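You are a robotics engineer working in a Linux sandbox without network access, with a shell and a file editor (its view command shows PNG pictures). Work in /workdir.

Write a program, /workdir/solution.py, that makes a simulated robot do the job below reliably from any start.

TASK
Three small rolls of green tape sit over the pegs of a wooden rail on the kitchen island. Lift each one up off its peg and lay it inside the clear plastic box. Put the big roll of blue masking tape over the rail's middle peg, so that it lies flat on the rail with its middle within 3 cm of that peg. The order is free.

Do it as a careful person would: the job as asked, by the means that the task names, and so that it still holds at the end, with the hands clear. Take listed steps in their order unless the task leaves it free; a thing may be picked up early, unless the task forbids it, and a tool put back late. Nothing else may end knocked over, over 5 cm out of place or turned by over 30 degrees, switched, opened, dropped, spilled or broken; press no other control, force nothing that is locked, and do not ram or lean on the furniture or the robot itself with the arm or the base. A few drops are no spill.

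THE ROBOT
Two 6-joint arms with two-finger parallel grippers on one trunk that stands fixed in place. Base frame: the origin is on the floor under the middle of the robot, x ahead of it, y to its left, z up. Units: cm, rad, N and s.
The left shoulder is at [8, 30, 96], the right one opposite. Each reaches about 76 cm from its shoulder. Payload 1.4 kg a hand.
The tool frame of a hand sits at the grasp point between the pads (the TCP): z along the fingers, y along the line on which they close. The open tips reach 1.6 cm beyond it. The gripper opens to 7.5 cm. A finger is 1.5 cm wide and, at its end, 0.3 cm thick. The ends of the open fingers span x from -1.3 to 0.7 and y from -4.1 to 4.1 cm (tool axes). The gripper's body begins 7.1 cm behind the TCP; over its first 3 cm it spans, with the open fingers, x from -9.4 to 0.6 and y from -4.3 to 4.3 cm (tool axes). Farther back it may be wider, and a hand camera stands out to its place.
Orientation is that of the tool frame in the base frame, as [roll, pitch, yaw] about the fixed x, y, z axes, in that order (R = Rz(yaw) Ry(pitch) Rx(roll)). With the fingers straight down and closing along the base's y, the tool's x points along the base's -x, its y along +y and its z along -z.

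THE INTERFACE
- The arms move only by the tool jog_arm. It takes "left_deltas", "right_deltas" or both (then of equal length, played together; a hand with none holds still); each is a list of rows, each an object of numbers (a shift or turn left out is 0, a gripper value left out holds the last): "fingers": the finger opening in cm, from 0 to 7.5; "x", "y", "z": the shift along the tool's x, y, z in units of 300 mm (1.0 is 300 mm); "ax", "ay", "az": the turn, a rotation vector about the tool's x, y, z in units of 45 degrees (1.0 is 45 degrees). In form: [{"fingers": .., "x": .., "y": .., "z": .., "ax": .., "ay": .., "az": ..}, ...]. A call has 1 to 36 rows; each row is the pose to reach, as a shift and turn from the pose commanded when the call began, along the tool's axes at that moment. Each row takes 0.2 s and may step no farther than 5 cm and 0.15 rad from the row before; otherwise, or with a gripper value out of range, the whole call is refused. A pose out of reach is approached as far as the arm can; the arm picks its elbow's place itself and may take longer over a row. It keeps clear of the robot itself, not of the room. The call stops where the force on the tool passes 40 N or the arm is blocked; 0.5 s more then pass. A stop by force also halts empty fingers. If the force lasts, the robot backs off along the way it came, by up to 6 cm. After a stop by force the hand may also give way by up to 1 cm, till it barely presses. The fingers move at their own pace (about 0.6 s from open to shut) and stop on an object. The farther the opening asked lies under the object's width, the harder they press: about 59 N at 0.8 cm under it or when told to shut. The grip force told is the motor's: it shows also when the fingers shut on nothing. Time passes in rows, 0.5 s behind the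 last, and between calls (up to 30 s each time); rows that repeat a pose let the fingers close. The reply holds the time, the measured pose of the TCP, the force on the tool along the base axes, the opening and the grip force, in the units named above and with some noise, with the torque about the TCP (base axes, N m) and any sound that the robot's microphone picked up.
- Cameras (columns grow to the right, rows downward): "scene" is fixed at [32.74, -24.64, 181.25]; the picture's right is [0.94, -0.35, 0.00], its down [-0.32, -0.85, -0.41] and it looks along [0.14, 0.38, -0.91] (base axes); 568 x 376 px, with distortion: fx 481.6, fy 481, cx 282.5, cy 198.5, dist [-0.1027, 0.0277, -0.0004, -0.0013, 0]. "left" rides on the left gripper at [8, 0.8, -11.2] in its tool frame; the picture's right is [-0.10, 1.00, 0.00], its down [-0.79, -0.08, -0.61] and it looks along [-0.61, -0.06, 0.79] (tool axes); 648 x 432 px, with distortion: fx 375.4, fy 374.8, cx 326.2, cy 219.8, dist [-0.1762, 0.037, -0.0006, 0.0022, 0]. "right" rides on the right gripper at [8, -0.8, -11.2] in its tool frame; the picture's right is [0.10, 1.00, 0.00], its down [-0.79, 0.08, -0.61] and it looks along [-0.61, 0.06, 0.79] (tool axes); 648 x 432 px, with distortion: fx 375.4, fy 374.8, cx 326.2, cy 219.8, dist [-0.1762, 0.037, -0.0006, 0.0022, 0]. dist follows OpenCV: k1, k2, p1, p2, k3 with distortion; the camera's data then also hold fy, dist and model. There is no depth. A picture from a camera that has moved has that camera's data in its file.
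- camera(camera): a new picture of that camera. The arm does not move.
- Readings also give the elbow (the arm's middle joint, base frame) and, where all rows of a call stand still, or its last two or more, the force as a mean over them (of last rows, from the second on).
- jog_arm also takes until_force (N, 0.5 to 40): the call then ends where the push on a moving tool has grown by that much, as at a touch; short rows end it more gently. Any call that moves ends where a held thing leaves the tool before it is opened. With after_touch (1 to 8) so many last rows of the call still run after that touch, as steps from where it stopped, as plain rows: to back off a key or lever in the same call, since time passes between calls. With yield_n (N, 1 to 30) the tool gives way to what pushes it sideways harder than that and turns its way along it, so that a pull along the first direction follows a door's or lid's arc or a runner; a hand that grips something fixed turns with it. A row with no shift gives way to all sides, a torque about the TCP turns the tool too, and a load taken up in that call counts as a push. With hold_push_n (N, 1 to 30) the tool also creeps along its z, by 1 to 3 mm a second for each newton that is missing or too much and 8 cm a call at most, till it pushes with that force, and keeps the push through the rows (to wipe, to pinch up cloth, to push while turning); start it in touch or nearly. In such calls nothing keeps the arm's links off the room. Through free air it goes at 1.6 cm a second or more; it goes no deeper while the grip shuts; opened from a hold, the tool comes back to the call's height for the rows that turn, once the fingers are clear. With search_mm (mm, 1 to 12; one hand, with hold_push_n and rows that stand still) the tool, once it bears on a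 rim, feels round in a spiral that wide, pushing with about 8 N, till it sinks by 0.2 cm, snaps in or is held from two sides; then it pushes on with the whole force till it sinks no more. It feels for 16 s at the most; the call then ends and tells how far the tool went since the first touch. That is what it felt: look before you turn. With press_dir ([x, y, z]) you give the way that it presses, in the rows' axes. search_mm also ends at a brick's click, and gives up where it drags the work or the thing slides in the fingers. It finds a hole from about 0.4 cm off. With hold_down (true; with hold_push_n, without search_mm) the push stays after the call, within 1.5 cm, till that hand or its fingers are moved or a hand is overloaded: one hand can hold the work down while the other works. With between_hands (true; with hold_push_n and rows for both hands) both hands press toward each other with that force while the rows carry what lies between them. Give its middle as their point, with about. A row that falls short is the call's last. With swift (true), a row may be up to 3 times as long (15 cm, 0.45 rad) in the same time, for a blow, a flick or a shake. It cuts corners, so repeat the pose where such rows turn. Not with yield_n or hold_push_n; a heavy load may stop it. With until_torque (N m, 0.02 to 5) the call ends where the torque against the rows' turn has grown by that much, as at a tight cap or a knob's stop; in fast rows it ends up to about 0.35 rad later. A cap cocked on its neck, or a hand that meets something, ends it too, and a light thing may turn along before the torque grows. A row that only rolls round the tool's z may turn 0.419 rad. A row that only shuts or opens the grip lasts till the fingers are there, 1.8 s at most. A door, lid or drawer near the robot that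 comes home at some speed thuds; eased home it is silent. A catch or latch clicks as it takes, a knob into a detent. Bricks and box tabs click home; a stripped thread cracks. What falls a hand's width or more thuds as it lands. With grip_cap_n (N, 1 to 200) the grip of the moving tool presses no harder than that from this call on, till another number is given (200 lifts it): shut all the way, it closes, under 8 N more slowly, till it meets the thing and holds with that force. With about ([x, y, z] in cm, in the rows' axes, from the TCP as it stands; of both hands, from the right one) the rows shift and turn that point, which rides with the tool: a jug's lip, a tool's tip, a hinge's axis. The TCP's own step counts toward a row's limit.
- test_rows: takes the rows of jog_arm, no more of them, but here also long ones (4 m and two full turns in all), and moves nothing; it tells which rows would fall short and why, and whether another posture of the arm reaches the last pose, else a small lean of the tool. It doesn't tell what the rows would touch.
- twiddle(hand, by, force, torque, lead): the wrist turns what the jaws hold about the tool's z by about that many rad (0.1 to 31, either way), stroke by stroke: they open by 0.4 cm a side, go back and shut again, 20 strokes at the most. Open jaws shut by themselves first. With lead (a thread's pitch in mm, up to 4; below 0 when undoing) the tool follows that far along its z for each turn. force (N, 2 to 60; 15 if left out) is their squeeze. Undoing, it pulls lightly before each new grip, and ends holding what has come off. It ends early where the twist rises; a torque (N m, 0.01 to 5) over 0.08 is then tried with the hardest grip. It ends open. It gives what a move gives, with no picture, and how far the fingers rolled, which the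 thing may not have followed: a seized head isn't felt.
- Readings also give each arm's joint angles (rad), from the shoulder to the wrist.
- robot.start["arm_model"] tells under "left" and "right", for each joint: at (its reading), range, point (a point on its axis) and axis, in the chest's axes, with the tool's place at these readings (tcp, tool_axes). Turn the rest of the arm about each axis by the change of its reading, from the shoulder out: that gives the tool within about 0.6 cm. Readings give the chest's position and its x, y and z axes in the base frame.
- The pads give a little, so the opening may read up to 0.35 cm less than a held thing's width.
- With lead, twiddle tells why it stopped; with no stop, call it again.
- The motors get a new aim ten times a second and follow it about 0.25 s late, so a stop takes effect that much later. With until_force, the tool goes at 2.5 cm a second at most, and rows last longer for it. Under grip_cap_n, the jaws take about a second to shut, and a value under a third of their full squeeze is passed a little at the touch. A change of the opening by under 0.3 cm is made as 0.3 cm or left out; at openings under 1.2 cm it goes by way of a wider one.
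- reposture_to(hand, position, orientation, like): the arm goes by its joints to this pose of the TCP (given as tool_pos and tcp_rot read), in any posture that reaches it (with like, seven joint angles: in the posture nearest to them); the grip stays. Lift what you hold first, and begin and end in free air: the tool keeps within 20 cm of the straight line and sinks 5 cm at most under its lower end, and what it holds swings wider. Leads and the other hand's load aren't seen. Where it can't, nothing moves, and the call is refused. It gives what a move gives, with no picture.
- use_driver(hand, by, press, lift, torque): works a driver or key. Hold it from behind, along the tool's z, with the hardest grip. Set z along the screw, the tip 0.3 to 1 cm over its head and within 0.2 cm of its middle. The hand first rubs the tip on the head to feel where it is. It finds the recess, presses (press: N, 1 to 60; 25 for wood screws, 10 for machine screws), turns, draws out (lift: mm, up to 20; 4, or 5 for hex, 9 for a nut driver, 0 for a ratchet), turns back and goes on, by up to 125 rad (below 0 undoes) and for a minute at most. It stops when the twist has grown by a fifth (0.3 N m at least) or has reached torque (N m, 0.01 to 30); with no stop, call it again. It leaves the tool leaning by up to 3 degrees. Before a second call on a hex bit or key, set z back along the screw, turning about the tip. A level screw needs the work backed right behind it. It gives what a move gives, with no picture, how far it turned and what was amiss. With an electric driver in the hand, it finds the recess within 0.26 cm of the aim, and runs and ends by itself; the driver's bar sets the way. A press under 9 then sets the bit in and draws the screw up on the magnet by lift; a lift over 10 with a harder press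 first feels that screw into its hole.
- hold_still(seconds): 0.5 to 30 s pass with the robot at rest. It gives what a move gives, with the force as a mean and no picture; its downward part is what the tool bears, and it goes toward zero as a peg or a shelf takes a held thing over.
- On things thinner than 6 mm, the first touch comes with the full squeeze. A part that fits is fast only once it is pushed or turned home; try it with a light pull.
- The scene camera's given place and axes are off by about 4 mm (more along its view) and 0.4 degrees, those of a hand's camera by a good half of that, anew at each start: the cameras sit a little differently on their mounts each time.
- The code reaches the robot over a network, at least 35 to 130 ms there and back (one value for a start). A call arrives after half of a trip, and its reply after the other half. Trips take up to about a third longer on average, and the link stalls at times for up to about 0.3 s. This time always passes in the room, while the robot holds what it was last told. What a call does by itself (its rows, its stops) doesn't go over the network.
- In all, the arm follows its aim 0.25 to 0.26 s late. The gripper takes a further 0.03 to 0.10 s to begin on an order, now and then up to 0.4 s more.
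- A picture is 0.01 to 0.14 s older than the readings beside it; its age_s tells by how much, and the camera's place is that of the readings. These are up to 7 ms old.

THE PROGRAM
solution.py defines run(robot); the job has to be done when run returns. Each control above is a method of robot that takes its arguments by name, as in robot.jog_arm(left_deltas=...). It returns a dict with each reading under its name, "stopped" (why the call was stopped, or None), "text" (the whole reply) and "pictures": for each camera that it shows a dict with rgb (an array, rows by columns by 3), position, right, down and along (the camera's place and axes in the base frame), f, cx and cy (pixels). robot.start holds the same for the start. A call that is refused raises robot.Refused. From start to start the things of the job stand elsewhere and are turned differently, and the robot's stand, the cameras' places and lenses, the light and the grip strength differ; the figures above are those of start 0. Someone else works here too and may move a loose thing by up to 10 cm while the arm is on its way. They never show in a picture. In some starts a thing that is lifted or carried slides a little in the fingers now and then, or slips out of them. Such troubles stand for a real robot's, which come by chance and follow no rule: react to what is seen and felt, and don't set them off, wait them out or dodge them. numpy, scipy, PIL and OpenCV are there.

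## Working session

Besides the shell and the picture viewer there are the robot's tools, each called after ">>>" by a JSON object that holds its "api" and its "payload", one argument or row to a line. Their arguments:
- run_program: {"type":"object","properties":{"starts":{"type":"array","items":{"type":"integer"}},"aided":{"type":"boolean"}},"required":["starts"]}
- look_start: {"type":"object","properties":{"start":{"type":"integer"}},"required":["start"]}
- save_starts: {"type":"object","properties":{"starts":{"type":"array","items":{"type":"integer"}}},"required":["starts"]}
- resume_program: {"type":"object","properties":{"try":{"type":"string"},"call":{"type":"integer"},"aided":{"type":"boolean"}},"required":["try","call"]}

Start 0 reads:
t: 0.0
left_tool_pos: [30.26, 30.12, 88.82]
left_tcp_rot: [3.134, -0.012, 3.138]
left_contact_force: [-0.1, 0.6, 0.1]
left_moment: [0.02, -0.01, -0.02]
left_finger_gap: 7.49
left_finger_force: 0.1
left_joint angles: [0.0, 0.134, 0.0, 2.058, 0.962, 1.578, -0.003]
left_elbow: [11.49, 29.99, 122.2]
right_tool_pos: [29.84, -24.73, 88.49]
right_tcp_rot: [-3.131, 0.0, -3.136]
right_contact_force: [0.4, 0.1, 0.0]
right_moment: [-0.04, 0.03, 0.04]
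right_finger_gap: 7.49
right_finger_force: 0.1
right_joint angles: [0.192, 0.131, 0.0, 2.072, 0.939, 1.581, 0.185]
right_elbow: [11.4, -28.99, 122.2]
chest position: [-0.01, 0.0, 96.0]
chest axes: [[1.0, 0.0, 0.0], [0.0, 1.0, 0.0], [0.0, 0.0, 1.0]]
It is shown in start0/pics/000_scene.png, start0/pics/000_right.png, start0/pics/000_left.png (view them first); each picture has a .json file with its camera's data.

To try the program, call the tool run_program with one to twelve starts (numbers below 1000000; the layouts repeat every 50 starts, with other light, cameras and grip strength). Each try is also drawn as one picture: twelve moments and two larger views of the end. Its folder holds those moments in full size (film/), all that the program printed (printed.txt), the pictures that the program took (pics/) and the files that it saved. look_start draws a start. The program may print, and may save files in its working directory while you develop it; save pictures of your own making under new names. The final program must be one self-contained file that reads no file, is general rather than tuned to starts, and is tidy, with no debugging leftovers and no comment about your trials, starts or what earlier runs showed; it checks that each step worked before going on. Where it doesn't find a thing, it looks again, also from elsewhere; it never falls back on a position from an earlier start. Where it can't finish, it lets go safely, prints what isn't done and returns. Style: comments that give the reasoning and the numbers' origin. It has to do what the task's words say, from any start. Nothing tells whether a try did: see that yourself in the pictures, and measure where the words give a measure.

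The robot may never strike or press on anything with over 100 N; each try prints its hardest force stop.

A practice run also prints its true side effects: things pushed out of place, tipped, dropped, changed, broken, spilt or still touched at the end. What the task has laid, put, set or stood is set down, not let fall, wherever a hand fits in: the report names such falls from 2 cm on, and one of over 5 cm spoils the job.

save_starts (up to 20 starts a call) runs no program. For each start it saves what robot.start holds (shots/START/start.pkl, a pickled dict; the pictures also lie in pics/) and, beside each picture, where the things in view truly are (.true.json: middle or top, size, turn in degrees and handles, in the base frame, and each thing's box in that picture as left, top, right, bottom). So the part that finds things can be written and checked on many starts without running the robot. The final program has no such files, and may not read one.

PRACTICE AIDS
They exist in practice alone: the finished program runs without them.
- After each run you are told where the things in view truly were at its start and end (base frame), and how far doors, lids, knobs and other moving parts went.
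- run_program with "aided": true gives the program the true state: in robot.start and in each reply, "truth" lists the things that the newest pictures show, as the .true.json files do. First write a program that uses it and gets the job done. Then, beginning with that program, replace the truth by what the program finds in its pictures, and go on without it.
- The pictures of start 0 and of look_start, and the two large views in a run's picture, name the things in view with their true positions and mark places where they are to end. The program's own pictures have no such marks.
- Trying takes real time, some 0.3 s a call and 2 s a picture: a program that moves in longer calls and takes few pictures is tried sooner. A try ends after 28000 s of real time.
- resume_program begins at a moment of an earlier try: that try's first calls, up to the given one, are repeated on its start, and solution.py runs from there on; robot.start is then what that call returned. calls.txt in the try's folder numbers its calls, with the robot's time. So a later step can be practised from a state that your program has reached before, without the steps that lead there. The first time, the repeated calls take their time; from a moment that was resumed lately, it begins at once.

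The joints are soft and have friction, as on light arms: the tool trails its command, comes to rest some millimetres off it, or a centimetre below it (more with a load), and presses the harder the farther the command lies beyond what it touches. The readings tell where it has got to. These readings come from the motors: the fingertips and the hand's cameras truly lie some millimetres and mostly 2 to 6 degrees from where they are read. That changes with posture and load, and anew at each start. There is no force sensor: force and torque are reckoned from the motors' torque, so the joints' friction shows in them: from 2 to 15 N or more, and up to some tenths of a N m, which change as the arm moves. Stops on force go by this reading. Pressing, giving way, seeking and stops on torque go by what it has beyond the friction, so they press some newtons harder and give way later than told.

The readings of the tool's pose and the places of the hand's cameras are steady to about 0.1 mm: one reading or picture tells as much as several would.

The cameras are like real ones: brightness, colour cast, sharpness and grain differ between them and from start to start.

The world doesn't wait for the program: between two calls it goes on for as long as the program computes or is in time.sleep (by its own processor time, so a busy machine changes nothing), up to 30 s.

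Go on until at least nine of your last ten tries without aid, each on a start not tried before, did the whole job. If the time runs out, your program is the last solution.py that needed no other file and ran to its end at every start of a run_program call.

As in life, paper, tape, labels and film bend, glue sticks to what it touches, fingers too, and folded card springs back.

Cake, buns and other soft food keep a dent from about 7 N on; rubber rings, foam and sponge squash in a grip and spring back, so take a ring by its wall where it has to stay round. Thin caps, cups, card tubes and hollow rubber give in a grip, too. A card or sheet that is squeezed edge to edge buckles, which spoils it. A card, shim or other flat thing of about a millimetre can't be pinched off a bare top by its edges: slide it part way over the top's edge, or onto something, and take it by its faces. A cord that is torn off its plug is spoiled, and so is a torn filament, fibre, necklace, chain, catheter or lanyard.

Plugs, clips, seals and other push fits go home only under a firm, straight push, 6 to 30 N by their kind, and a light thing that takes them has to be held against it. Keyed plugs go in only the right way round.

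```bash
cd /workdir; ls -laR . | head -50; for f in start0/pics/*.json; do echo $f; cat $f; echo; done; nproc; free -g; python3 -c "import cv2, scipy, numpy; print(cv2.__version__, scipy.__version__, numpy.__version__)"
```

```text
.:
total 16
drwxr-xr-x  4 agent agent 4096 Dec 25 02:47 .
drwxr-xr-x 22 root  root  4096 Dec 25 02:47 ..
drwxr-xr-x  2 agent agent 4096 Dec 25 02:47 pics
drwxr-xr-x  3 agent agent 4096 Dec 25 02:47 start0

./pics:
total 8
drwxr-xr-x 2 agent agent 4096 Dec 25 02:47 .
drwxr-xr-x 4 agent agent 4096 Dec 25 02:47 ..

./start0:
total 12
drwxr-xr-x 3 agent agent 4096 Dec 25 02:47 .
drwxr-xr-x 4 agent agent 4096 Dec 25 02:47 ..
drwxr-xr-x 2 agent agent 4096 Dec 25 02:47 pics

./start0/pics:
total 984
drwxr-xr-x 2 agent agent   4096 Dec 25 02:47 .
drwxr-xr-x 3 agent agent   4096 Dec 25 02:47 ..
-rw-r--r-- 1 agent agent    275 Jan  1  1970 000_left.json
-rw-r--r-- 1 agent agent 340055 Jan  1  1970 000_left.png
-rw-r--r-- 1 agent agent    271 Jan  1  1970 000_right.json
-rw-r--r-- 1 agent agent 320171 Jan  1  1970 000_right.png
-rw-r--r-- 1 agent agent    272 Jan  1  1970 000_scene.json
-rw-r--r-- 1 agent agent 319333 Jan  1  1970 000_scene.png
start0/pics/000_left.json
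{"position": [22.57, 30.92, 100.09], "right": [0.1002, 0.9949, 0.0058], "down": [0.7942, -0.0836, 0.6019], "along": [0.5993, -0.0557, -0.7986], "f": 375.4, "cx": 326.2, "cy": 219.8, "fy": 374.8, "dist": [-0.1762, 0.037, -0.0006, 0.0022, 0], "model": "radial", "age_s": 0.106}
start0/pics/000_right.json
{"position": [21.92, -25.41, 99.72], "right": [-0.104, 0.9945, -0.0109], "down": [0.7863, 0.089, 0.6115], "along": [0.609, 0.055, -0.7912], "f": 375.4, "cx": 326.2, "cy": 219.8, "fy": 374.8, "dist": [-0.1762, 0.037, -0.0006, 0.0022, 0], "model": "radial", "age_s": 0.109}
start0/pics/000_scene.json
{"position": [32.74, -24.64, 181.25], "right": [0.936, -0.352, 0.0], "down": [-0.3211, -0.854, -0.4092], "along": [0.144, 0.383, -0.9124], "f": 481.6, "cx": 282.5, "cy": 198.5, "fy": 481.0, "dist": [-0.1027, 0.0277, -0.0004, -0.0013, 0], "model": "radial", "age_s": 0.102}
2
               total        used        free      shared  buff/cache   available
Mem:               3           0           3           0           0           3
Swap:              0           0           0
4.12.0 1.16.1 2.3.5
```

View /workdir/start0/pics/000_scene.png

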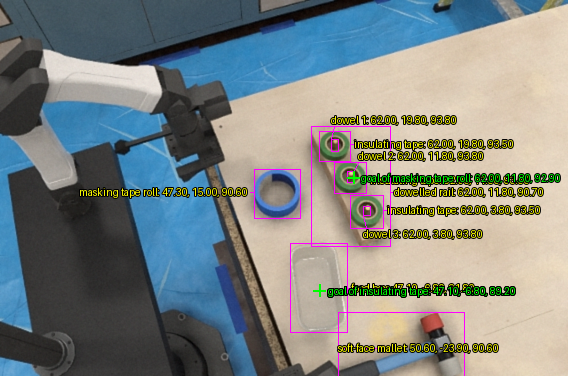

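View /workdir/start0/pics/000_right.png

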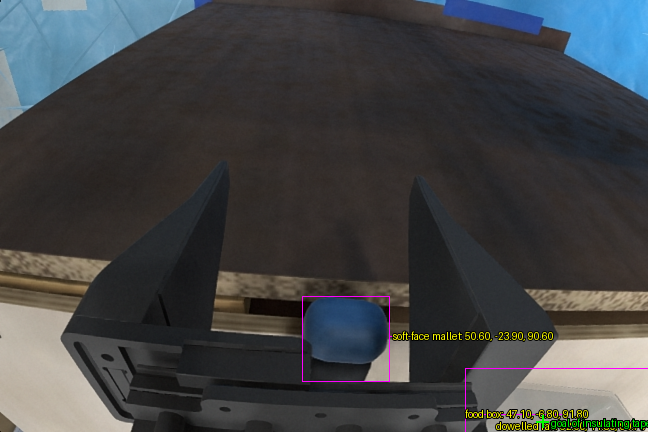

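View /workdir/start0/pics/000_left.png

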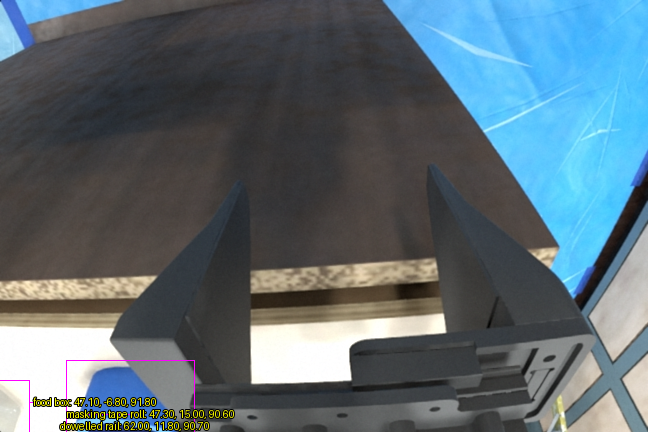

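>>> {"api": "save_starts", "payload": {
  "starts": [0,1,2,3,4,5,6,7,8,9,10,11,12,13,14,15,16,17,18,19]
}}

```text
shots/0: start.pkl, pics/000_scene.true.json, pics/000_right.true.json, pics/000_left.true.json
shots/1: start.pkl, pics/000_scene.true.json, pics/000_right.true.json, pics/000_left.true.json
shots/2: start.pkl, pics/000_scene.true.json, pics/000_right.true.json, pics/000_left.true.json
shots/3: start.pkl, pics/000_scene.true.json, pics/000_right.true.json, pics/000_left.true.json
shots/4: start.pkl, pics/000_scene.true.json, pics/000_right.true.json, pics/000_left.true.json
shots/5: start.pkl, pics/000_scene.true.json, pics/000_right.true.json, pics/000_left.true.json
shots/6: start.pkl, pics/000_scene.true.json, pics/000_right.true.json, pics/000_left.true.json
shots/7: start.pkl, pics/000_scene.true.json, pics/000_right.true.json, pics/000_left.true.json
shots/8: start.pkl, pics/000_scene.true.json, pics/000_right.true.json, pics/000_left.true.json
shots/9: start.pkl, pics/000_scene.true.json, pics/000_right.true.json, pics/000_left.true.json
shots/10: start.pkl, pics/000_scene.true.json, pics/000_right.true.json, pics/000_left.true.json
shots/11: start.pkl, pics/000_scene.true.json, pics/000_right.true.json, pics/000_left.true.json
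shots/12: start.pkl, pics/000_scene.true.json, pics/000_right.true.json, pics/000_left.true.json
shots/13: start.pkl, pics/000_scene.true.json, pics/000_right.true.json, pics/000_left.true.json
shots/14: start.pkl, pics/000_scene.true.json, pics/000_right.true.json, pics/000_left.true.json
shots/15: start.pkl, pics/000_scene.true.json, pics/000_right.true.json, pics/000_left.true.json
shots/16: start.pkl, pics/000_scene.true.json, pics/000_right.true.json, pics/000_left.true.json
shots/17: start.pkl, pics/000_scene.true.json, pics/000_right.true.json, pics/000_left.true.json
shots/18: start.pkl, pics/000_scene.true.json, pics/000_right.true.json, pics/000_left.true.json
shots/19: start.pkl, pics/000_scene.true.json, pics/000_right.true.json, pics/000_left.true.json
```

>>> {"api": "look_start", "payload": {
  "start": 1
}}

```text
t: 0.0
left_tool_pos: [30.68, 30.0, 88.54]
left_tcp_rot: [3.135, 0.007, 3.131]
left_contact_force: [-0.4, -0.1, 0.4]
left_moment: [0.01, 0.05, -0.01]
left_finger_gap: 7.5
left_finger_force: 0.0
left_joint angles: [0.005, 0.136, 0.0, 2.063, 0.935, 1.578, -0.003]
left_elbow: [11.59, 30.01, 122.21]
right_tool_pos: [29.62, -24.5, 88.46]
right_tcp_rot: [3.141, -0.012, 3.14]
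right_contact_force: [0.4, -0.6, 1.4]
right_moment: [0.01, 0.04, 0.02]
right_finger_gap: 7.5
right_finger_force: 0.0
right_joint angles: [0.19, 0.136, 0.0, 2.072, 0.948, 1.567, 0.192]
right_elbow: [11.49, -28.9, 122.19]
chest position: [0.0, 0.02, 95.99]
chest axes: [[1.0, 0.0, 0.0], [0.0, 1.0, 0.0], [0.0, 0.0, 1.0]]
pictures: runs/002_start1/pics/000_scene.png, runs/002_start1/pics/000_right.png, runs/002_start1/pics/000_left.png
```

>>> {"api": "save_starts", "payload": {
  "starts": [20,21,22,23,24,25,26,27,28,29,30,31,32,33,34,35,36,37,38,39]
}}

```text
shots/20: start.pkl, pics/000_scene.true.json, pics/000_right.true.json, pics/000_left.true.json
shots/21: start.pkl, pics/000_scene.true.json, pics/000_right.true.json, pics/000_left.true.json
shots/22: start.pkl, pics/000_scene.true.json, pics/000_right.true.json, pics/000_left.true.json
shots/23: start.pkl, pics/000_scene.true.json, pics/000_right.true.json, pics/000_left.true.json
shots/24: start.pkl, pics/000_scene.true.json, pics/000_right.true.json, pics/000_left.true.json
shots/25: start.pkl, pics/000_scene.true.json, pics/000_right.true.json, pics/000_left.true.json
shots/26: start.pkl, pics/000_scene.true.json, pics/000_right.true.json, pics/000_left.true.json
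shots/27: start.pkl, pics/000_scene.true.json, pics/000_right.true.json, pics/000_left.true.json
shots/28: start.pkl, pics/000_scene.true.json, pics/000_right.true.json, pics/000_left.true.json
shots/29: start.pkl, pics/000_scene.true.json, pics/000_right.true.json, pics/000_left.true.json
shots/30: start.pkl, pics/000_scene.true.json, pics/000_right.true.json, pics/000_left.true.json
shots/31: start.pkl, pics/000_scene.true.json, pics/000_right.true.json, pics/000_left.true.json
shots/32: start.pkl, pics/000_scene.true.json, pics/000_right.true.json, pics/000_left.true.json
shots/33: start.pkl, pics/000_scene.true.json, pics/000_right.true.json, pics/000_left.true.json
shots/34: start.pkl, pics/000_scene.true.json, pics/000_right.true.json, pics/000_left.true.json
shots/35: start.pkl, pics/000_scene.true.json, pics/000_right.true.json, pics/000_left.true.json
shots/36: start.pkl, pics/000_scene.true.json, pics/000_right.true.json, pics/000_left.true.json
shots/37: start.pkl, pics/000_scene.true.json, pics/000_right.true.json, pics/000_left.true.json
shots/38: start.pkl, pics/000_scene.true.json, pics/000_right.true.json, pics/000_left.true.json
shots/39: start.pkl, pics/000_scene.true.json, pics/000_right.true.json, pics/000_left.true.json
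```

```bash
cd /workdir; ls shots/0/pics; cat shots/0/pics/000_scene.true.json; echo; python3 -c "
import pickle
d=pickle.load(open('shots/0/start.pkl','rb'))
for k,v in d.items():
    if k=='pictures':
        for c,p in v.items(): print(c,{a:(b if a!='rgb' else b.shape) for a,b in p.items()})
    else: print(k,':',v)
"
```

```text
000_left.json
000_left.png
000_left.true.json
000_right.json
000_right.png
000_right.true.json
000_scene.json
000_scene.png
000_scene.true.json
{"time_s": 0.0, "things": [{"name": "insulating tape", "centre": [62.0, 19.8, 93.5], "size": [6.2, 6.2, 1.9], "yaw": -90.0, "tilt": 0, "foot_top_z": [92.6, 94.5], "box": [319, 131, 350, 161]}, {"name": "food box", "top": [47.1, -6.8, 89.2], "size": [13.0, 5.8], "yaw": -104.0}, {"name": "insulating tape", "centre": [62.0, 3.8, 93.5], "size": [6.2, 6.2, 1.9], "yaw": -90.0, "tilt": 0, "foot_top_z": [92.6, 94.5], "box": [350, 195, 383, 228]}, {"name": "insulating tape", "centre": [62.0, 11.8, 93.5], "size": [6.2, 6.2, 1.9], "yaw": -90.0, "tilt": 0, "foot_top_z": [92.6, 94.5], "box": [334, 162, 366, 193]}, {"name": "masking tape roll", "centre": [47.3, 15.0, 90.6], "size": [9.4, 8.9, 3.6], "yaw": 176.0, "tilt": 0, "foot_top_z": [88.8, 92.4], "box": [254, 169, 300, 218]}, {"name": "dowelled rail", "centre": [62.0, 11.8, 90.7], "size": [26.0, 6.0, 3.8], "yaw": -90.0, "tilt": 0, "foot_top_z": [88.8, 92.6], "box": [311, 126, 390, 246]}, {"name": "food box", "centre": [47.1, -6.8, 91.8], "size": [16.2, 9.0, 6.1], "yaw": -104.0, "tilt": 0, "foot_top_z": [88.8, 94.9], "box": [290, 243, 347, 332]}, {"name": "soft-face mallet", "centre": [50.6, -23.9, 90.6], "size": [32.4, 11.4, 3.9], "yaw": -3.0, "tilt": 0, "foot_top_z": [88.5, 92.7], "box": [338, 312, 464, 388]}, {"name": "dowel 1", "centre": [62.0, 19.8, 93.8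], "moves": "slides", "axis": [0.0, 0.0, -1.0], "now": 0.0, "shut_open": [-0.1, 1.5], "box": [331, 139, 338, 151]}, {"name": "dowel 2", "centre": [62.0, 11.8, 93.8], "moves": "slides", "axis": [0.0, 0.0, -1.0], "now": 0.0, "shut_open": [-0.1, 1.5], "box": [347, 171, 354, 182]}, {"name": "dowel 3", "centre": [62.0, 3.8, 93.8], "moves": "slides", "axis": [0.0, 0.0, -1.0], "now": 0.0, "shut_open": [-0.1, 1.5], "box": [363, 206, 370, 215]}]}
stopped : None
text : t: 0.0
left_tool_pos: [30.26, 30.12, 88.82]
left_tcp_rot: [3.134, -0.012, 3.138]
left_contact_force: [-0.1, 0.6, 0.1]
left_moment: [0.02, -0.01, -0.02]
left_finger_gap: 7.49
left_finger_force: 0.1
left_joint angles: [0.0, 0.134, 0.0, 2.058, 0.962, 1.578, -0.003]
left_elbow: [11.49, 29.99, 122.2]
right_tool_pos: [29.84, -24.73, 88.49]
right_tcp_rot: [-3.131, 0.0, -3.136]
right_contact_force: [0.4, 0.1, 0.0]
right_moment: [-0.04, 0.03, 0.04]
right_finger_gap: 7.49
right_finger_force: 0.1
right_joint angles: [0.192, 0.131, 0.0, 2.072, 0.939, 1.581, 0.185]
right_elbow: [11.4, -28.99, 122.2]
chest position: [-0.01, 0.0, 96.0]
chest axes: [[1.0, 0.0, 0.0], [0.0, 1.0, 0.0], [0.0, 0.0, 1.0]]
t : 0.0
left_tool_pos : [30.26, 30.12, 88.82]
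left_tcp_rot : [3.134, -0.012, 3.138]
left_contact_force : [-0.1, 0.6, 0.1]
left_moment : [0.02, -0.01, -0.02]
left_finger_gap : 7.49
left_finger_force : 0.1
left_joint angles : [0.0, 0.134, 0.0, 2.058, 0.962, 1.578, -0.003]
left_elbow : [11.49, 29.99, 122.2]
right_tool_pos : [29.84, -24.73, 88.49]
right_tcp_rot : [-3.131, 0.0, -3.136]
right_contact_force : [0.4, 0.1, 0.0]
right_moment : [-0.04, 0.03, 0.04]
right_finger_gap : 7.49
right_finger_force : 0.1
right_joint angles : [0.192, 0.131, 0.0, 2.072, 0.939, 1.581, 0.185]
right_elbow : [11.4, -28.99, 122.2]
chest position : [-0.01, 0.0, 96.0]
chest axes : [[1.0, 0.0, 0.0], [0.0, 1.0, 0.0], [0.0, 0.0, 1.0]]
scene {'position': array([ 32.74, -24.64, 181.25]), 'right': array([ 0.936, -0.352,  0.   ]), 'down': array([-0.3211, -0.854 , -0.4092]), 'along': array([ 0.144 ,  0.383 , -0.9124]), 'f': 481.6, 'cx': 282.5, 'cy': 198.5, 'fy': 481.0, 'dist': array([-0.1027,  0.0277, -0.0004, -0.0013,  0.    ]), 'model': 'radial', 'age_s': 0.102, 'rgb': (376, 568, 3)}
right {'position': array([ 21.92, -25.41,  99.72]), 'right': array([-0.104 ,  0.9945, -0.0109]), 'down': array([0.7863, 0.089 , 0.6115]), 'along': array([ 0.609 ,  0.055 , -0.7912]), 'f': 375.4, 'cx': 326.2, 'cy': 219.8, 'fy': 374.8, 'dist': array([-0.1762,  0.037 , -0.0006,  0.0022,  0.    ]), 'model': 'radial', 'age_s': 0.109, 'rgb': (432, 648, 3)}
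left {'position': array([ 22.57,  30.92, 100.09]), 'right': array([0.1002, 0.9949, 0.0058]), 'down': array([ 0.7942, -0.0836,  0.6019]), 'along': array([ 0.5993, -0.0557, -0.7986]), 'f': 375.4, 'cx': 326.2, 'cy': 219.8, 'fy': 374.8, 'dist': array([-0.1762,  0.037 , -0.0006,  0.0022,  0.    ]), 'model': 'radial', 'age_s': 0.106, 'rgb': (432, 648, 3)}
arm_model : {'left': {'at': [0.0, 0.13387, 0.0, 2.05774, 0.96168, 1.57813, -0.00367], 'range': [[-2.58309, 3.01942], [-1.53589, 2.05949], [0.0, 0.0], [0.03491, 3.05433], [-1.53589, 1.53589], [0.03491, 3.10669], [-2.05949, 2.05949]], 'point': [[6.0, 30.0, -4.09], [8.0, 30.0, 0.0], [8.0, 30.0, 0.0], [11.52, 30.0, 26.16], [34.94, 30.0, 16.79], [38.81, 30.0, 9.35], [34.81, 30.03, 5.86]], 'axis': [[0.0, 0.0, -1.0], [0.0, 1.0, 0.0], [0.0, 0.0, 0.0], [0.0, 1.0, 0.0], [0.0, 1.0, 0.0], [0.9999, 0.0, -0.0117], [0.0117, -0.0073, 0.9999]], 'slides': [False, False, False, False, False, False, False], 'tcp': [30.26, 30.14, -7.18], 'tool_axes': [[-0.9999, 0.0037, 0.0117], [0.0038, 1.0, 0.0073], [-0.0117, 0.0073, -0.9999]]}, 'right': {'at': [0.19164, 0.13142, 0.0, 2.07188, 0.93951, 1.58144, 0.18553], 'range': [[-2.58309, 3.01942], [-1.53589, 2.05949], [0.0, 0.0], [0.03491, 3.05433], [-1.53589, 1.53589], [0.03491, 3.10669], [-2.05949, 2.05949]], 'point': [[6.0, -30.0, -4.09], [7.96, -29.62, 0.0], [7.96, -29.62, 0.0], [11.36, -28.96, 26.17], [34.24, -24.52, 16.53], [38.11, -23.77, 9.12], [34.23, -24.56, 5.6]], 'axis': [[0.0, 0.0, 1.0], [-0.1904, 0.9817, 0.0], [0.0, 0.0, 0.0], [-0.1904, 0.9817, 0.0], [-0.1904, 0.9817, 0.0], [-0.9817, -0.1904, 0.0013], [0.0008, -0.0108, -0.9999]], 'slides': [False, False, False, False, False, False, False], 'tcp': [29.84, -24.73, -7.51], 'tool_axes': [[-1.0, -0.006, -0.0007], [-0.006, 0.9999, -0.0108], [0.0008,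 -0.0108, -0.9999]]}}
```

>>> {"api": "save_starts", "payload": {
  "starts": [40,41,42,43,44,45,46,47,48,49,50,51,52,53,54,55,56,57,58,59]
}}

```text
shots/40: start.pkl, pics/000_scene.true.json, pics/000_right.true.json, pics/000_left.true.json
shots/41: start.pkl, pics/000_scene.true.json, pics/000_right.true.json, pics/000_left.true.json
shots/42: start.pkl, pics/000_scene.true.json, pics/000_right.true.json, pics/000_left.true.json
shots/43: start.pkl, pics/000_scene.true.json, pics/000_right.true.json, pics/000_left.true.json
shots/44: start.pkl, pics/000_scene.true.json, pics/000_right.true.json, pics/000_left.true.json
shots/45: start.pkl, pics/000_scene.true.json, pics/000_right.true.json, pics/000_left.true.json
shots/46: start.pkl, pics/000_scene.true.json, pics/000_right.true.json, pics/000_left.true.json
shots/47: start.pkl, pics/000_scene.true.json, pics/000_right.true.json, pics/000_left.true.json
shots/48: start.pkl, pics/000_scene.true.json, pics/000_right.true.json, pics/000_left.true.json
shots/49: start.pkl, pics/000_scene.true.json, pics/000_right.true.json, pics/000_left.true.json
shots/50: start.pkl, pics/000_scene.true.json, pics/000_right.true.json, pics/000_left.true.json
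shots/51: start.pkl, pics/000_scene.true.json, pics/000_right.true.json, pics/000_left.true.json
shots/52: start.pkl, pics/000_scene.true.json, pics/000_right.true.json, pics/000_left.true.json
shots/53: start.pkl, pics/000_scene.true.json, pics/000_right.true.json, pics/000_left.true.json
shots/54: start.pkl, pics/000_scene.true.json, pics/000_right.true.json, pics/000_left.true.json
shots/55: start.pkl, pics/000_scene.true.json, pics/000_right.true.json, pics/000_left.true.json
shots/56: start.pkl, pics/000_scene.true.json, pics/000_right.true.json, pics/000_left.true.json
shots/57: start.pkl, pics/000_scene.true.json, pics/000_right.true.json, pics/000_left.true.json
shots/58: start.pkl, pics/000_scene.true.json, pics/000_right.true.json, pics/000_left.true.json
shots/59: start.pkl, pics/000_scene.true.json, pics/000_right.true.json, pics/000_left.true.json
```

```bash
cd /workdir; mkdir -p dev out; cat > dev/sheet.py <<'E'
import pickle,sys,cv2,numpy as np
def sheet(ids,name,cols=3,cam='scene'):
    ims=[]
    for i in ids:
        d=pickle.load(open(f'shots/{i}/start.pkl','rb'))
        im=d['pictures'][cam]['rgb'][:,:,::-1].copy()
        im=cv2.resize(im,(568,376))
        cv2.putText(im,str(i),(5,25),0,0.9,(0,0,255),2)
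        ims.append(im)
    while len(ims)%cols: ims.append(ims[0]*0)
    cv2.imwrite(name,np.vstack([np.hstack(ims[i:i+cols]) for i in range(0,len(ims),cols)]))
for k in range(4): sheet(range(k*12,k*12+12),f'out/sheet{k}.png')
E
python3 dev/sheet.py
python3 -c "
import json,pickle
for i in range(40):
    t=json.load(open(f'shots/{i}/pics/000_scene.true.json'))['things']
    d=pickle.load(open(f'shots/{i}/start.pkl','rb'))
    s=''
    for x in t:
        if 'centre' in x and 'size' in x and x['name']!='insulating tape': s+=f\" | {x['name'][:7]} {x['centre']} {x['size'] if i<3 else ''} {x['yaw']:.0f}\"
    print(i,s, d['pictures']['scene']['position'])
"
```

```text
0  | masking [47.3, 15.0, 90.6] [9.4, 8.9, 3.6] 176 | dowelle [62.0, 11.8, 90.7] [26.0, 6.0, 3.8] -90 | food bo [47.1, -6.8, 91.8] [16.2, 9.0, 6.1] -104 | soft-fa [50.6, -23.9, 90.6] [32.4, 11.4, 3.9] -3 [ 32.74 -24.64 181.25]
1  | masking [44.7, 3.8, 90.6] [9.4, 8.9, 3.6] 51 | dowelle [62.0, 3.5, 90.7] [26.0, 6.0, 3.8] -90 | food bo [53.4, -17.6, 91.8] [16.2, 9.0, 6.1] -1 | soft-fa [50.5, -33.0, 90.6] [32.4, 11.4, 3.9] 0 [2.4250e+01 6.0000e-02 1.8497e+02]
2  | masking [54.6, 14.6, 90.6] [9.4, 8.9, 3.6] -174 | dowelle [67.0, 5.7, 90.7] [26.0, 6.0, 3.8] -90 | food bo [50.3, -5.4, 91.8] [16.2, 9.0, 6.1] -62 | soft-fa [55.5, -30.8, 90.6] [32.4, 11.4, 3.9] 0 [ 3.6770e+01 -3.0000e-02  1.8968e+02]
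3  | masking [47.5, -5.9, 90.6]  140 | dowelle [62.0, -1.3, 90.7]  -90 | food bo [45.0, -21.6, 91.8]  -22 | soft-fa [50.6, -37.3, 90.6]  -2 [ 27.48  17.84 187.26]
4  | masking [55.6, 27.5, 90.6]  118 | dowelle [67.0, 14.5, 90.7]  -90 | soft-fa [55.5, -22.0, 90.6]  0 | food bo [49.9, 0.9, 91.8]  82 [ 50.31  26.61 188.07]
5  | masking [46.7, 26.0, 90.6]  155 | dowelle [62.0, 12.9, 90.7]  -90 | food bo [46.7, -8.6, 91.8]  166 | soft-fa [50.5, -23.9, 90.6]  2 [ 11.15   0.92 180.61]
6  | masking [53.2, 12.3, 90.6]  152 | dowelle [67.0, 13.6, 90.7]  -90 | food bo [53.8, -6.0, 91.8]  -102 | soft-fa [55.5, -22.9, 90.6]  0 [ 60.    14.45 189.09]
7  | masking [42.6, 8.5, 90.6]  65 | dowelle [57.0, -5.9, 90.7]  -90 | food bo [41.1, -26.5, 91.8]  -22 | soft-fa [45.5, -42.4, 90.6]  0 [ 56.96 -20.87 189.59]
8  | masking [42.6, 18.0, 90.6]  167 | dowelle [62.0, 23.7, 90.7]  -90 | food bo [49.1, 3.0, 91.8]  -172 | soft-fa [50.5, -12.8, 90.6]  0 [ 73.13  13.7  186.6 ]
9  | masking [55.8, 13.5, 90.6]  40 | dowelle [67.0, 4.4, 90.7]  -90 | food bo [50.7, -16.6, 91.8]  -155 | soft-fa [55.5, -32.1, 90.6]  0 [ 35.33  -8.42 188.97]
10  | masking [49.7, -4.5, 90.6]  99 | dowelle [62.0, -5.8, 90.7]  -90 | food bo [54.2, -26.7, 91.8]  174 | soft-fa [50.5, -42.3, 90.6]  0 [ 21.32   5.55 222.2 ]
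11  | masking [45.4, 3.7, 90.6]  48 | dowelle [62.0, -2.6, 90.7]  -90 | food bo [44.4, -13.9, 91.8]  -166 | soft-fa [50.5, -39.1, 90.6]  0 [ 54.32 -29.7  181.58]
12  | masking [44.4, 10.0, 90.6]  -167 | dowelle [62.0, -3.9, 90.7]  -90 | food bo [46.4, -20.5, 91.8]  89 | soft-fa [50.5, -40.4, 90.6]  0 [ 29.87  -8.54 186.86]
13  | masking [48.9, 29.2, 90.6]  -50 | dowelle [62.0, 19.8, 90.7]  -90 | food bo [46.1, 3.8, 91.8]  -43 | soft-fa [50.5, -16.7, 90.6]  0 [ 34.57 -22.69 186.34]
14  | masking [44.0, -1.4, 90.6]  73 | dowelle [57.0, -2.7, 90.7]  -90 | food bo [40.5, -22.3, 91.8]  -145 | soft-fa [45.5, -39.2, 90.6]  0 [ 10.17  -1.88 187.95]
15  | masking [50.3, 28.0, 90.6]  -179 | dowelle [62.0, 20.6, 90.7]  -90 | food bo [43.6, 7.7, 91.8]  -69 | soft-fa [50.5, -15.9, 90.6]  0 [ 49.82  15.91 188.23]
16  | masking [36.9, 29.0, 90.6]  80 | dowelle [57.0, 15.0, 90.7]  -90 | food bo [44.3, -3.9, 91.8]  -84 | soft-fa [45.5, -21.5, 90.6]  0 [ 56.71 -30.28 190.03]
17  | masking [56.4, 24.8, 90.6]  -178 | dowelle [67.0, 16.5, 90.7]  -90 | food bo [50.8, 3.9, 91.8]  -157 | soft-fa [55.5, -20.0, 90.6]  0 [ 52.36 -27.75 185.71]
18  | masking [45.4, 10.1, 90.6]  -115 | dowelle [62.0, 1.5, 90.7]  -90 | food bo [48.3, -10.7, 91.8]  -86 | soft-fa [50.5, -35.0, 90.6]  0 [ 15.65   5.21 181.89]
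19  | masking [56.1, 38.0, 90.6]  97 | dowelle [67.0, 26.9, 90.7]  -90 | food bo [49.7, 11.4, 91.8]  108 | soft-fa [55.5, -9.6, 90.6]  0 [ 64.44  30.82 190.94]
20  | masking [46.4, 16.4, 90.6]  -127 | dowelle [62.0, 8.9, 90.7]  -90 | soft-fa [50.5, -27.6, 90.6]  0 | food bo [45.5, -3.5, 91.8]  130 [ 27.88 -16.59 189.54]
21  | masking [48.2, 26.0, 90.6]  -116 | dowelle [62.0, 14.6, 90.7]  -90 | soft-fa [50.5, -21.9, 90.6]  0 | food bo [45.2, -1.5, 91.8]  -117 [ 20.18  -1.05 186.09]
22  | masking [44.8, -10.6, 90.6]  6 | dowelle [62.0, -13.6, 90.7]  -90 | food bo [50.8, -31.4, 91.8]  99 | soft-fa [50.5, -50.1, 90.6]  0 [ 27.42   0.81 190.79]
23  | masking [50.0, 31.2, 90.6]  -83 | dowelle [62.0, 29.1, 90.7]  -90 | food bo [46.5, 16.4, 91.8]  -12 | soft-fa [50.5, -7.4, 90.6]  0 [ 22.78  18.   190.21]
24  | masking [42.6, 14.9, 90.6]  -48 | dowelle [62.0, 9.8, 90.7]  -90 | soft-fa [50.5, -26.7, 90.6]  0 | food bo [43.0, -6.1, 91.8]  -92 [ 23.79  -5.05 189.47]
25  | masking [47.1, -2.6, 90.6]  76 | dowelle [62.0, -8.1, 90.7]  -90 | food bo [45.1, -23.0, 91.8]  112 | soft-fa [50.5, -44.6, 90.6]  0 [ 14.78   7.   182.98]
26  | masking [46.4, -0.1, 90.6]  80 | dowelle [62.0, -4.5, 90.7]  -90 | food bo [49.6, -21.3, 91.8]  109 | soft-fa [50.5, -41.0, 90.6]  0 [ 23.71 -13.98 185.14]
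27  | masking [45.7, 17.5, 90.6]  -129 | dowelle [62.0, 13.4, 90.7]  -90 | food bo [46.3, -4.2, 91.8]  46 | soft-fa [50.6, -23.7, 90.6]  3 [ 22.97   8.92 183.71]
28  | masking [39.7, 25.5, 90.6]  -82 | dowelle [57.0, 16.8, 90.7]  -90 | food bo [42.0, -1.9, 91.8]  -107 | soft-fa [45.5, -19.7, 90.6]  0 [ 17.14 -26.98 189.56]
29  | masking [47.0, 6.8, 90.6]  -131 | dowelle [62.0, 2.2, 90.7]  -90 | food bo [45.9, -14.1, 91.8]  106 | soft-fa [50.5, -34.3, 90.6]  0 [ 32.43   2.52 185.89]
30  | masking [39.5, 18.3, 90.6]  -64 | dowelle [57.0, 8.9, 90.7]  -90 | soft-fa [45.5, -27.6, 90.6]  0 | food bo [43.0, -10.1, 91.8]  -47 [ 17.03   1.9  189.36]
31  | masking [57.0, 38.8, 90.6]  99 | dowelle [67.0, 25.6, 90.7]  -90 | food bo [50.1, 8.5, 91.8]  -33 | soft-fa [55.5, -10.9, 90.6]  0 [ 22.26 -12.34 189.99]
32  | masking [38.0, 9.0, 90.6]  120 | dowelle [57.0, 7.0, 90.7]  -90 | soft-fa [45.5, -29.5, 90.6]  0 | food bo [42.5, -14.0, 91.8]  88 [ 10.54  11.8  185.49]
33  | masking [50.9, 25.7, 90.6]  -83 | dowelle [62.0, 16.3, 90.7]  -90 | soft-fa [50.5, -20.2, 90.6]  0 | food bo [45.7, 0.1, 91.8]  56 [ 59.07  27.49 182.82]
34  | masking [46.0, -6.9, 90.6]  -100 | dowelle [62.0, -4.1, 90.7]  -90 | food bo [48.3, -23.9, 91.8]  112 | soft-fa [50.5, -40.6, 90.6]  0 [ 39.97   9.98 188.56]
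35  | masking [51.9, 13.9, 90.6]  -84 | dowelle [62.0, -2.7, 90.7]  -90 | food bo [44.5, -21.2, 91.8]  -161 | soft-fa [50.4, -37.6, 90.6]  -6 [ 13.9  -11.26 186.38]
36  | masking [38.0, 13.6, 90.6]  42 | dowelle [57.0, 3.8, 90.7]  -90 | soft-fa [45.5, -32.7, 90.6]  0 | food bo [41.6, -5.2, 91.8]  -29 [ 32.99 -11.5  192.26]
37  | masking [44.5, -20.3, 90.6]  -173 | dowelle [62.0, -14.2, 90.7]  -90 | food bo [49.5, -34.8, 91.8]  -10 | soft-fa [50.5, -50.7, 90.6]  0 [ 85.26  24.27 217.6 ]
38  | masking [41.4, 22.4, 90.6]  -145 | dowelle [57.0, 6.7, 90.7]  -90 | soft-fa [45.5, -29.8, 90.6]  0 | food bo [41.8, -11.8, 91.8]  162 [ 19.17  -2.6  190.51]
39  | masking [45.8, 1.5, 90.6]  -137 | dowelle [62.0, 1.9, 90.7]  -90 | food bo [47.7, -18.0, 91.8]  145 | soft-fa [50.5, -34.6, 90.6]  0 [ 37.6   11.7  186.05]
```

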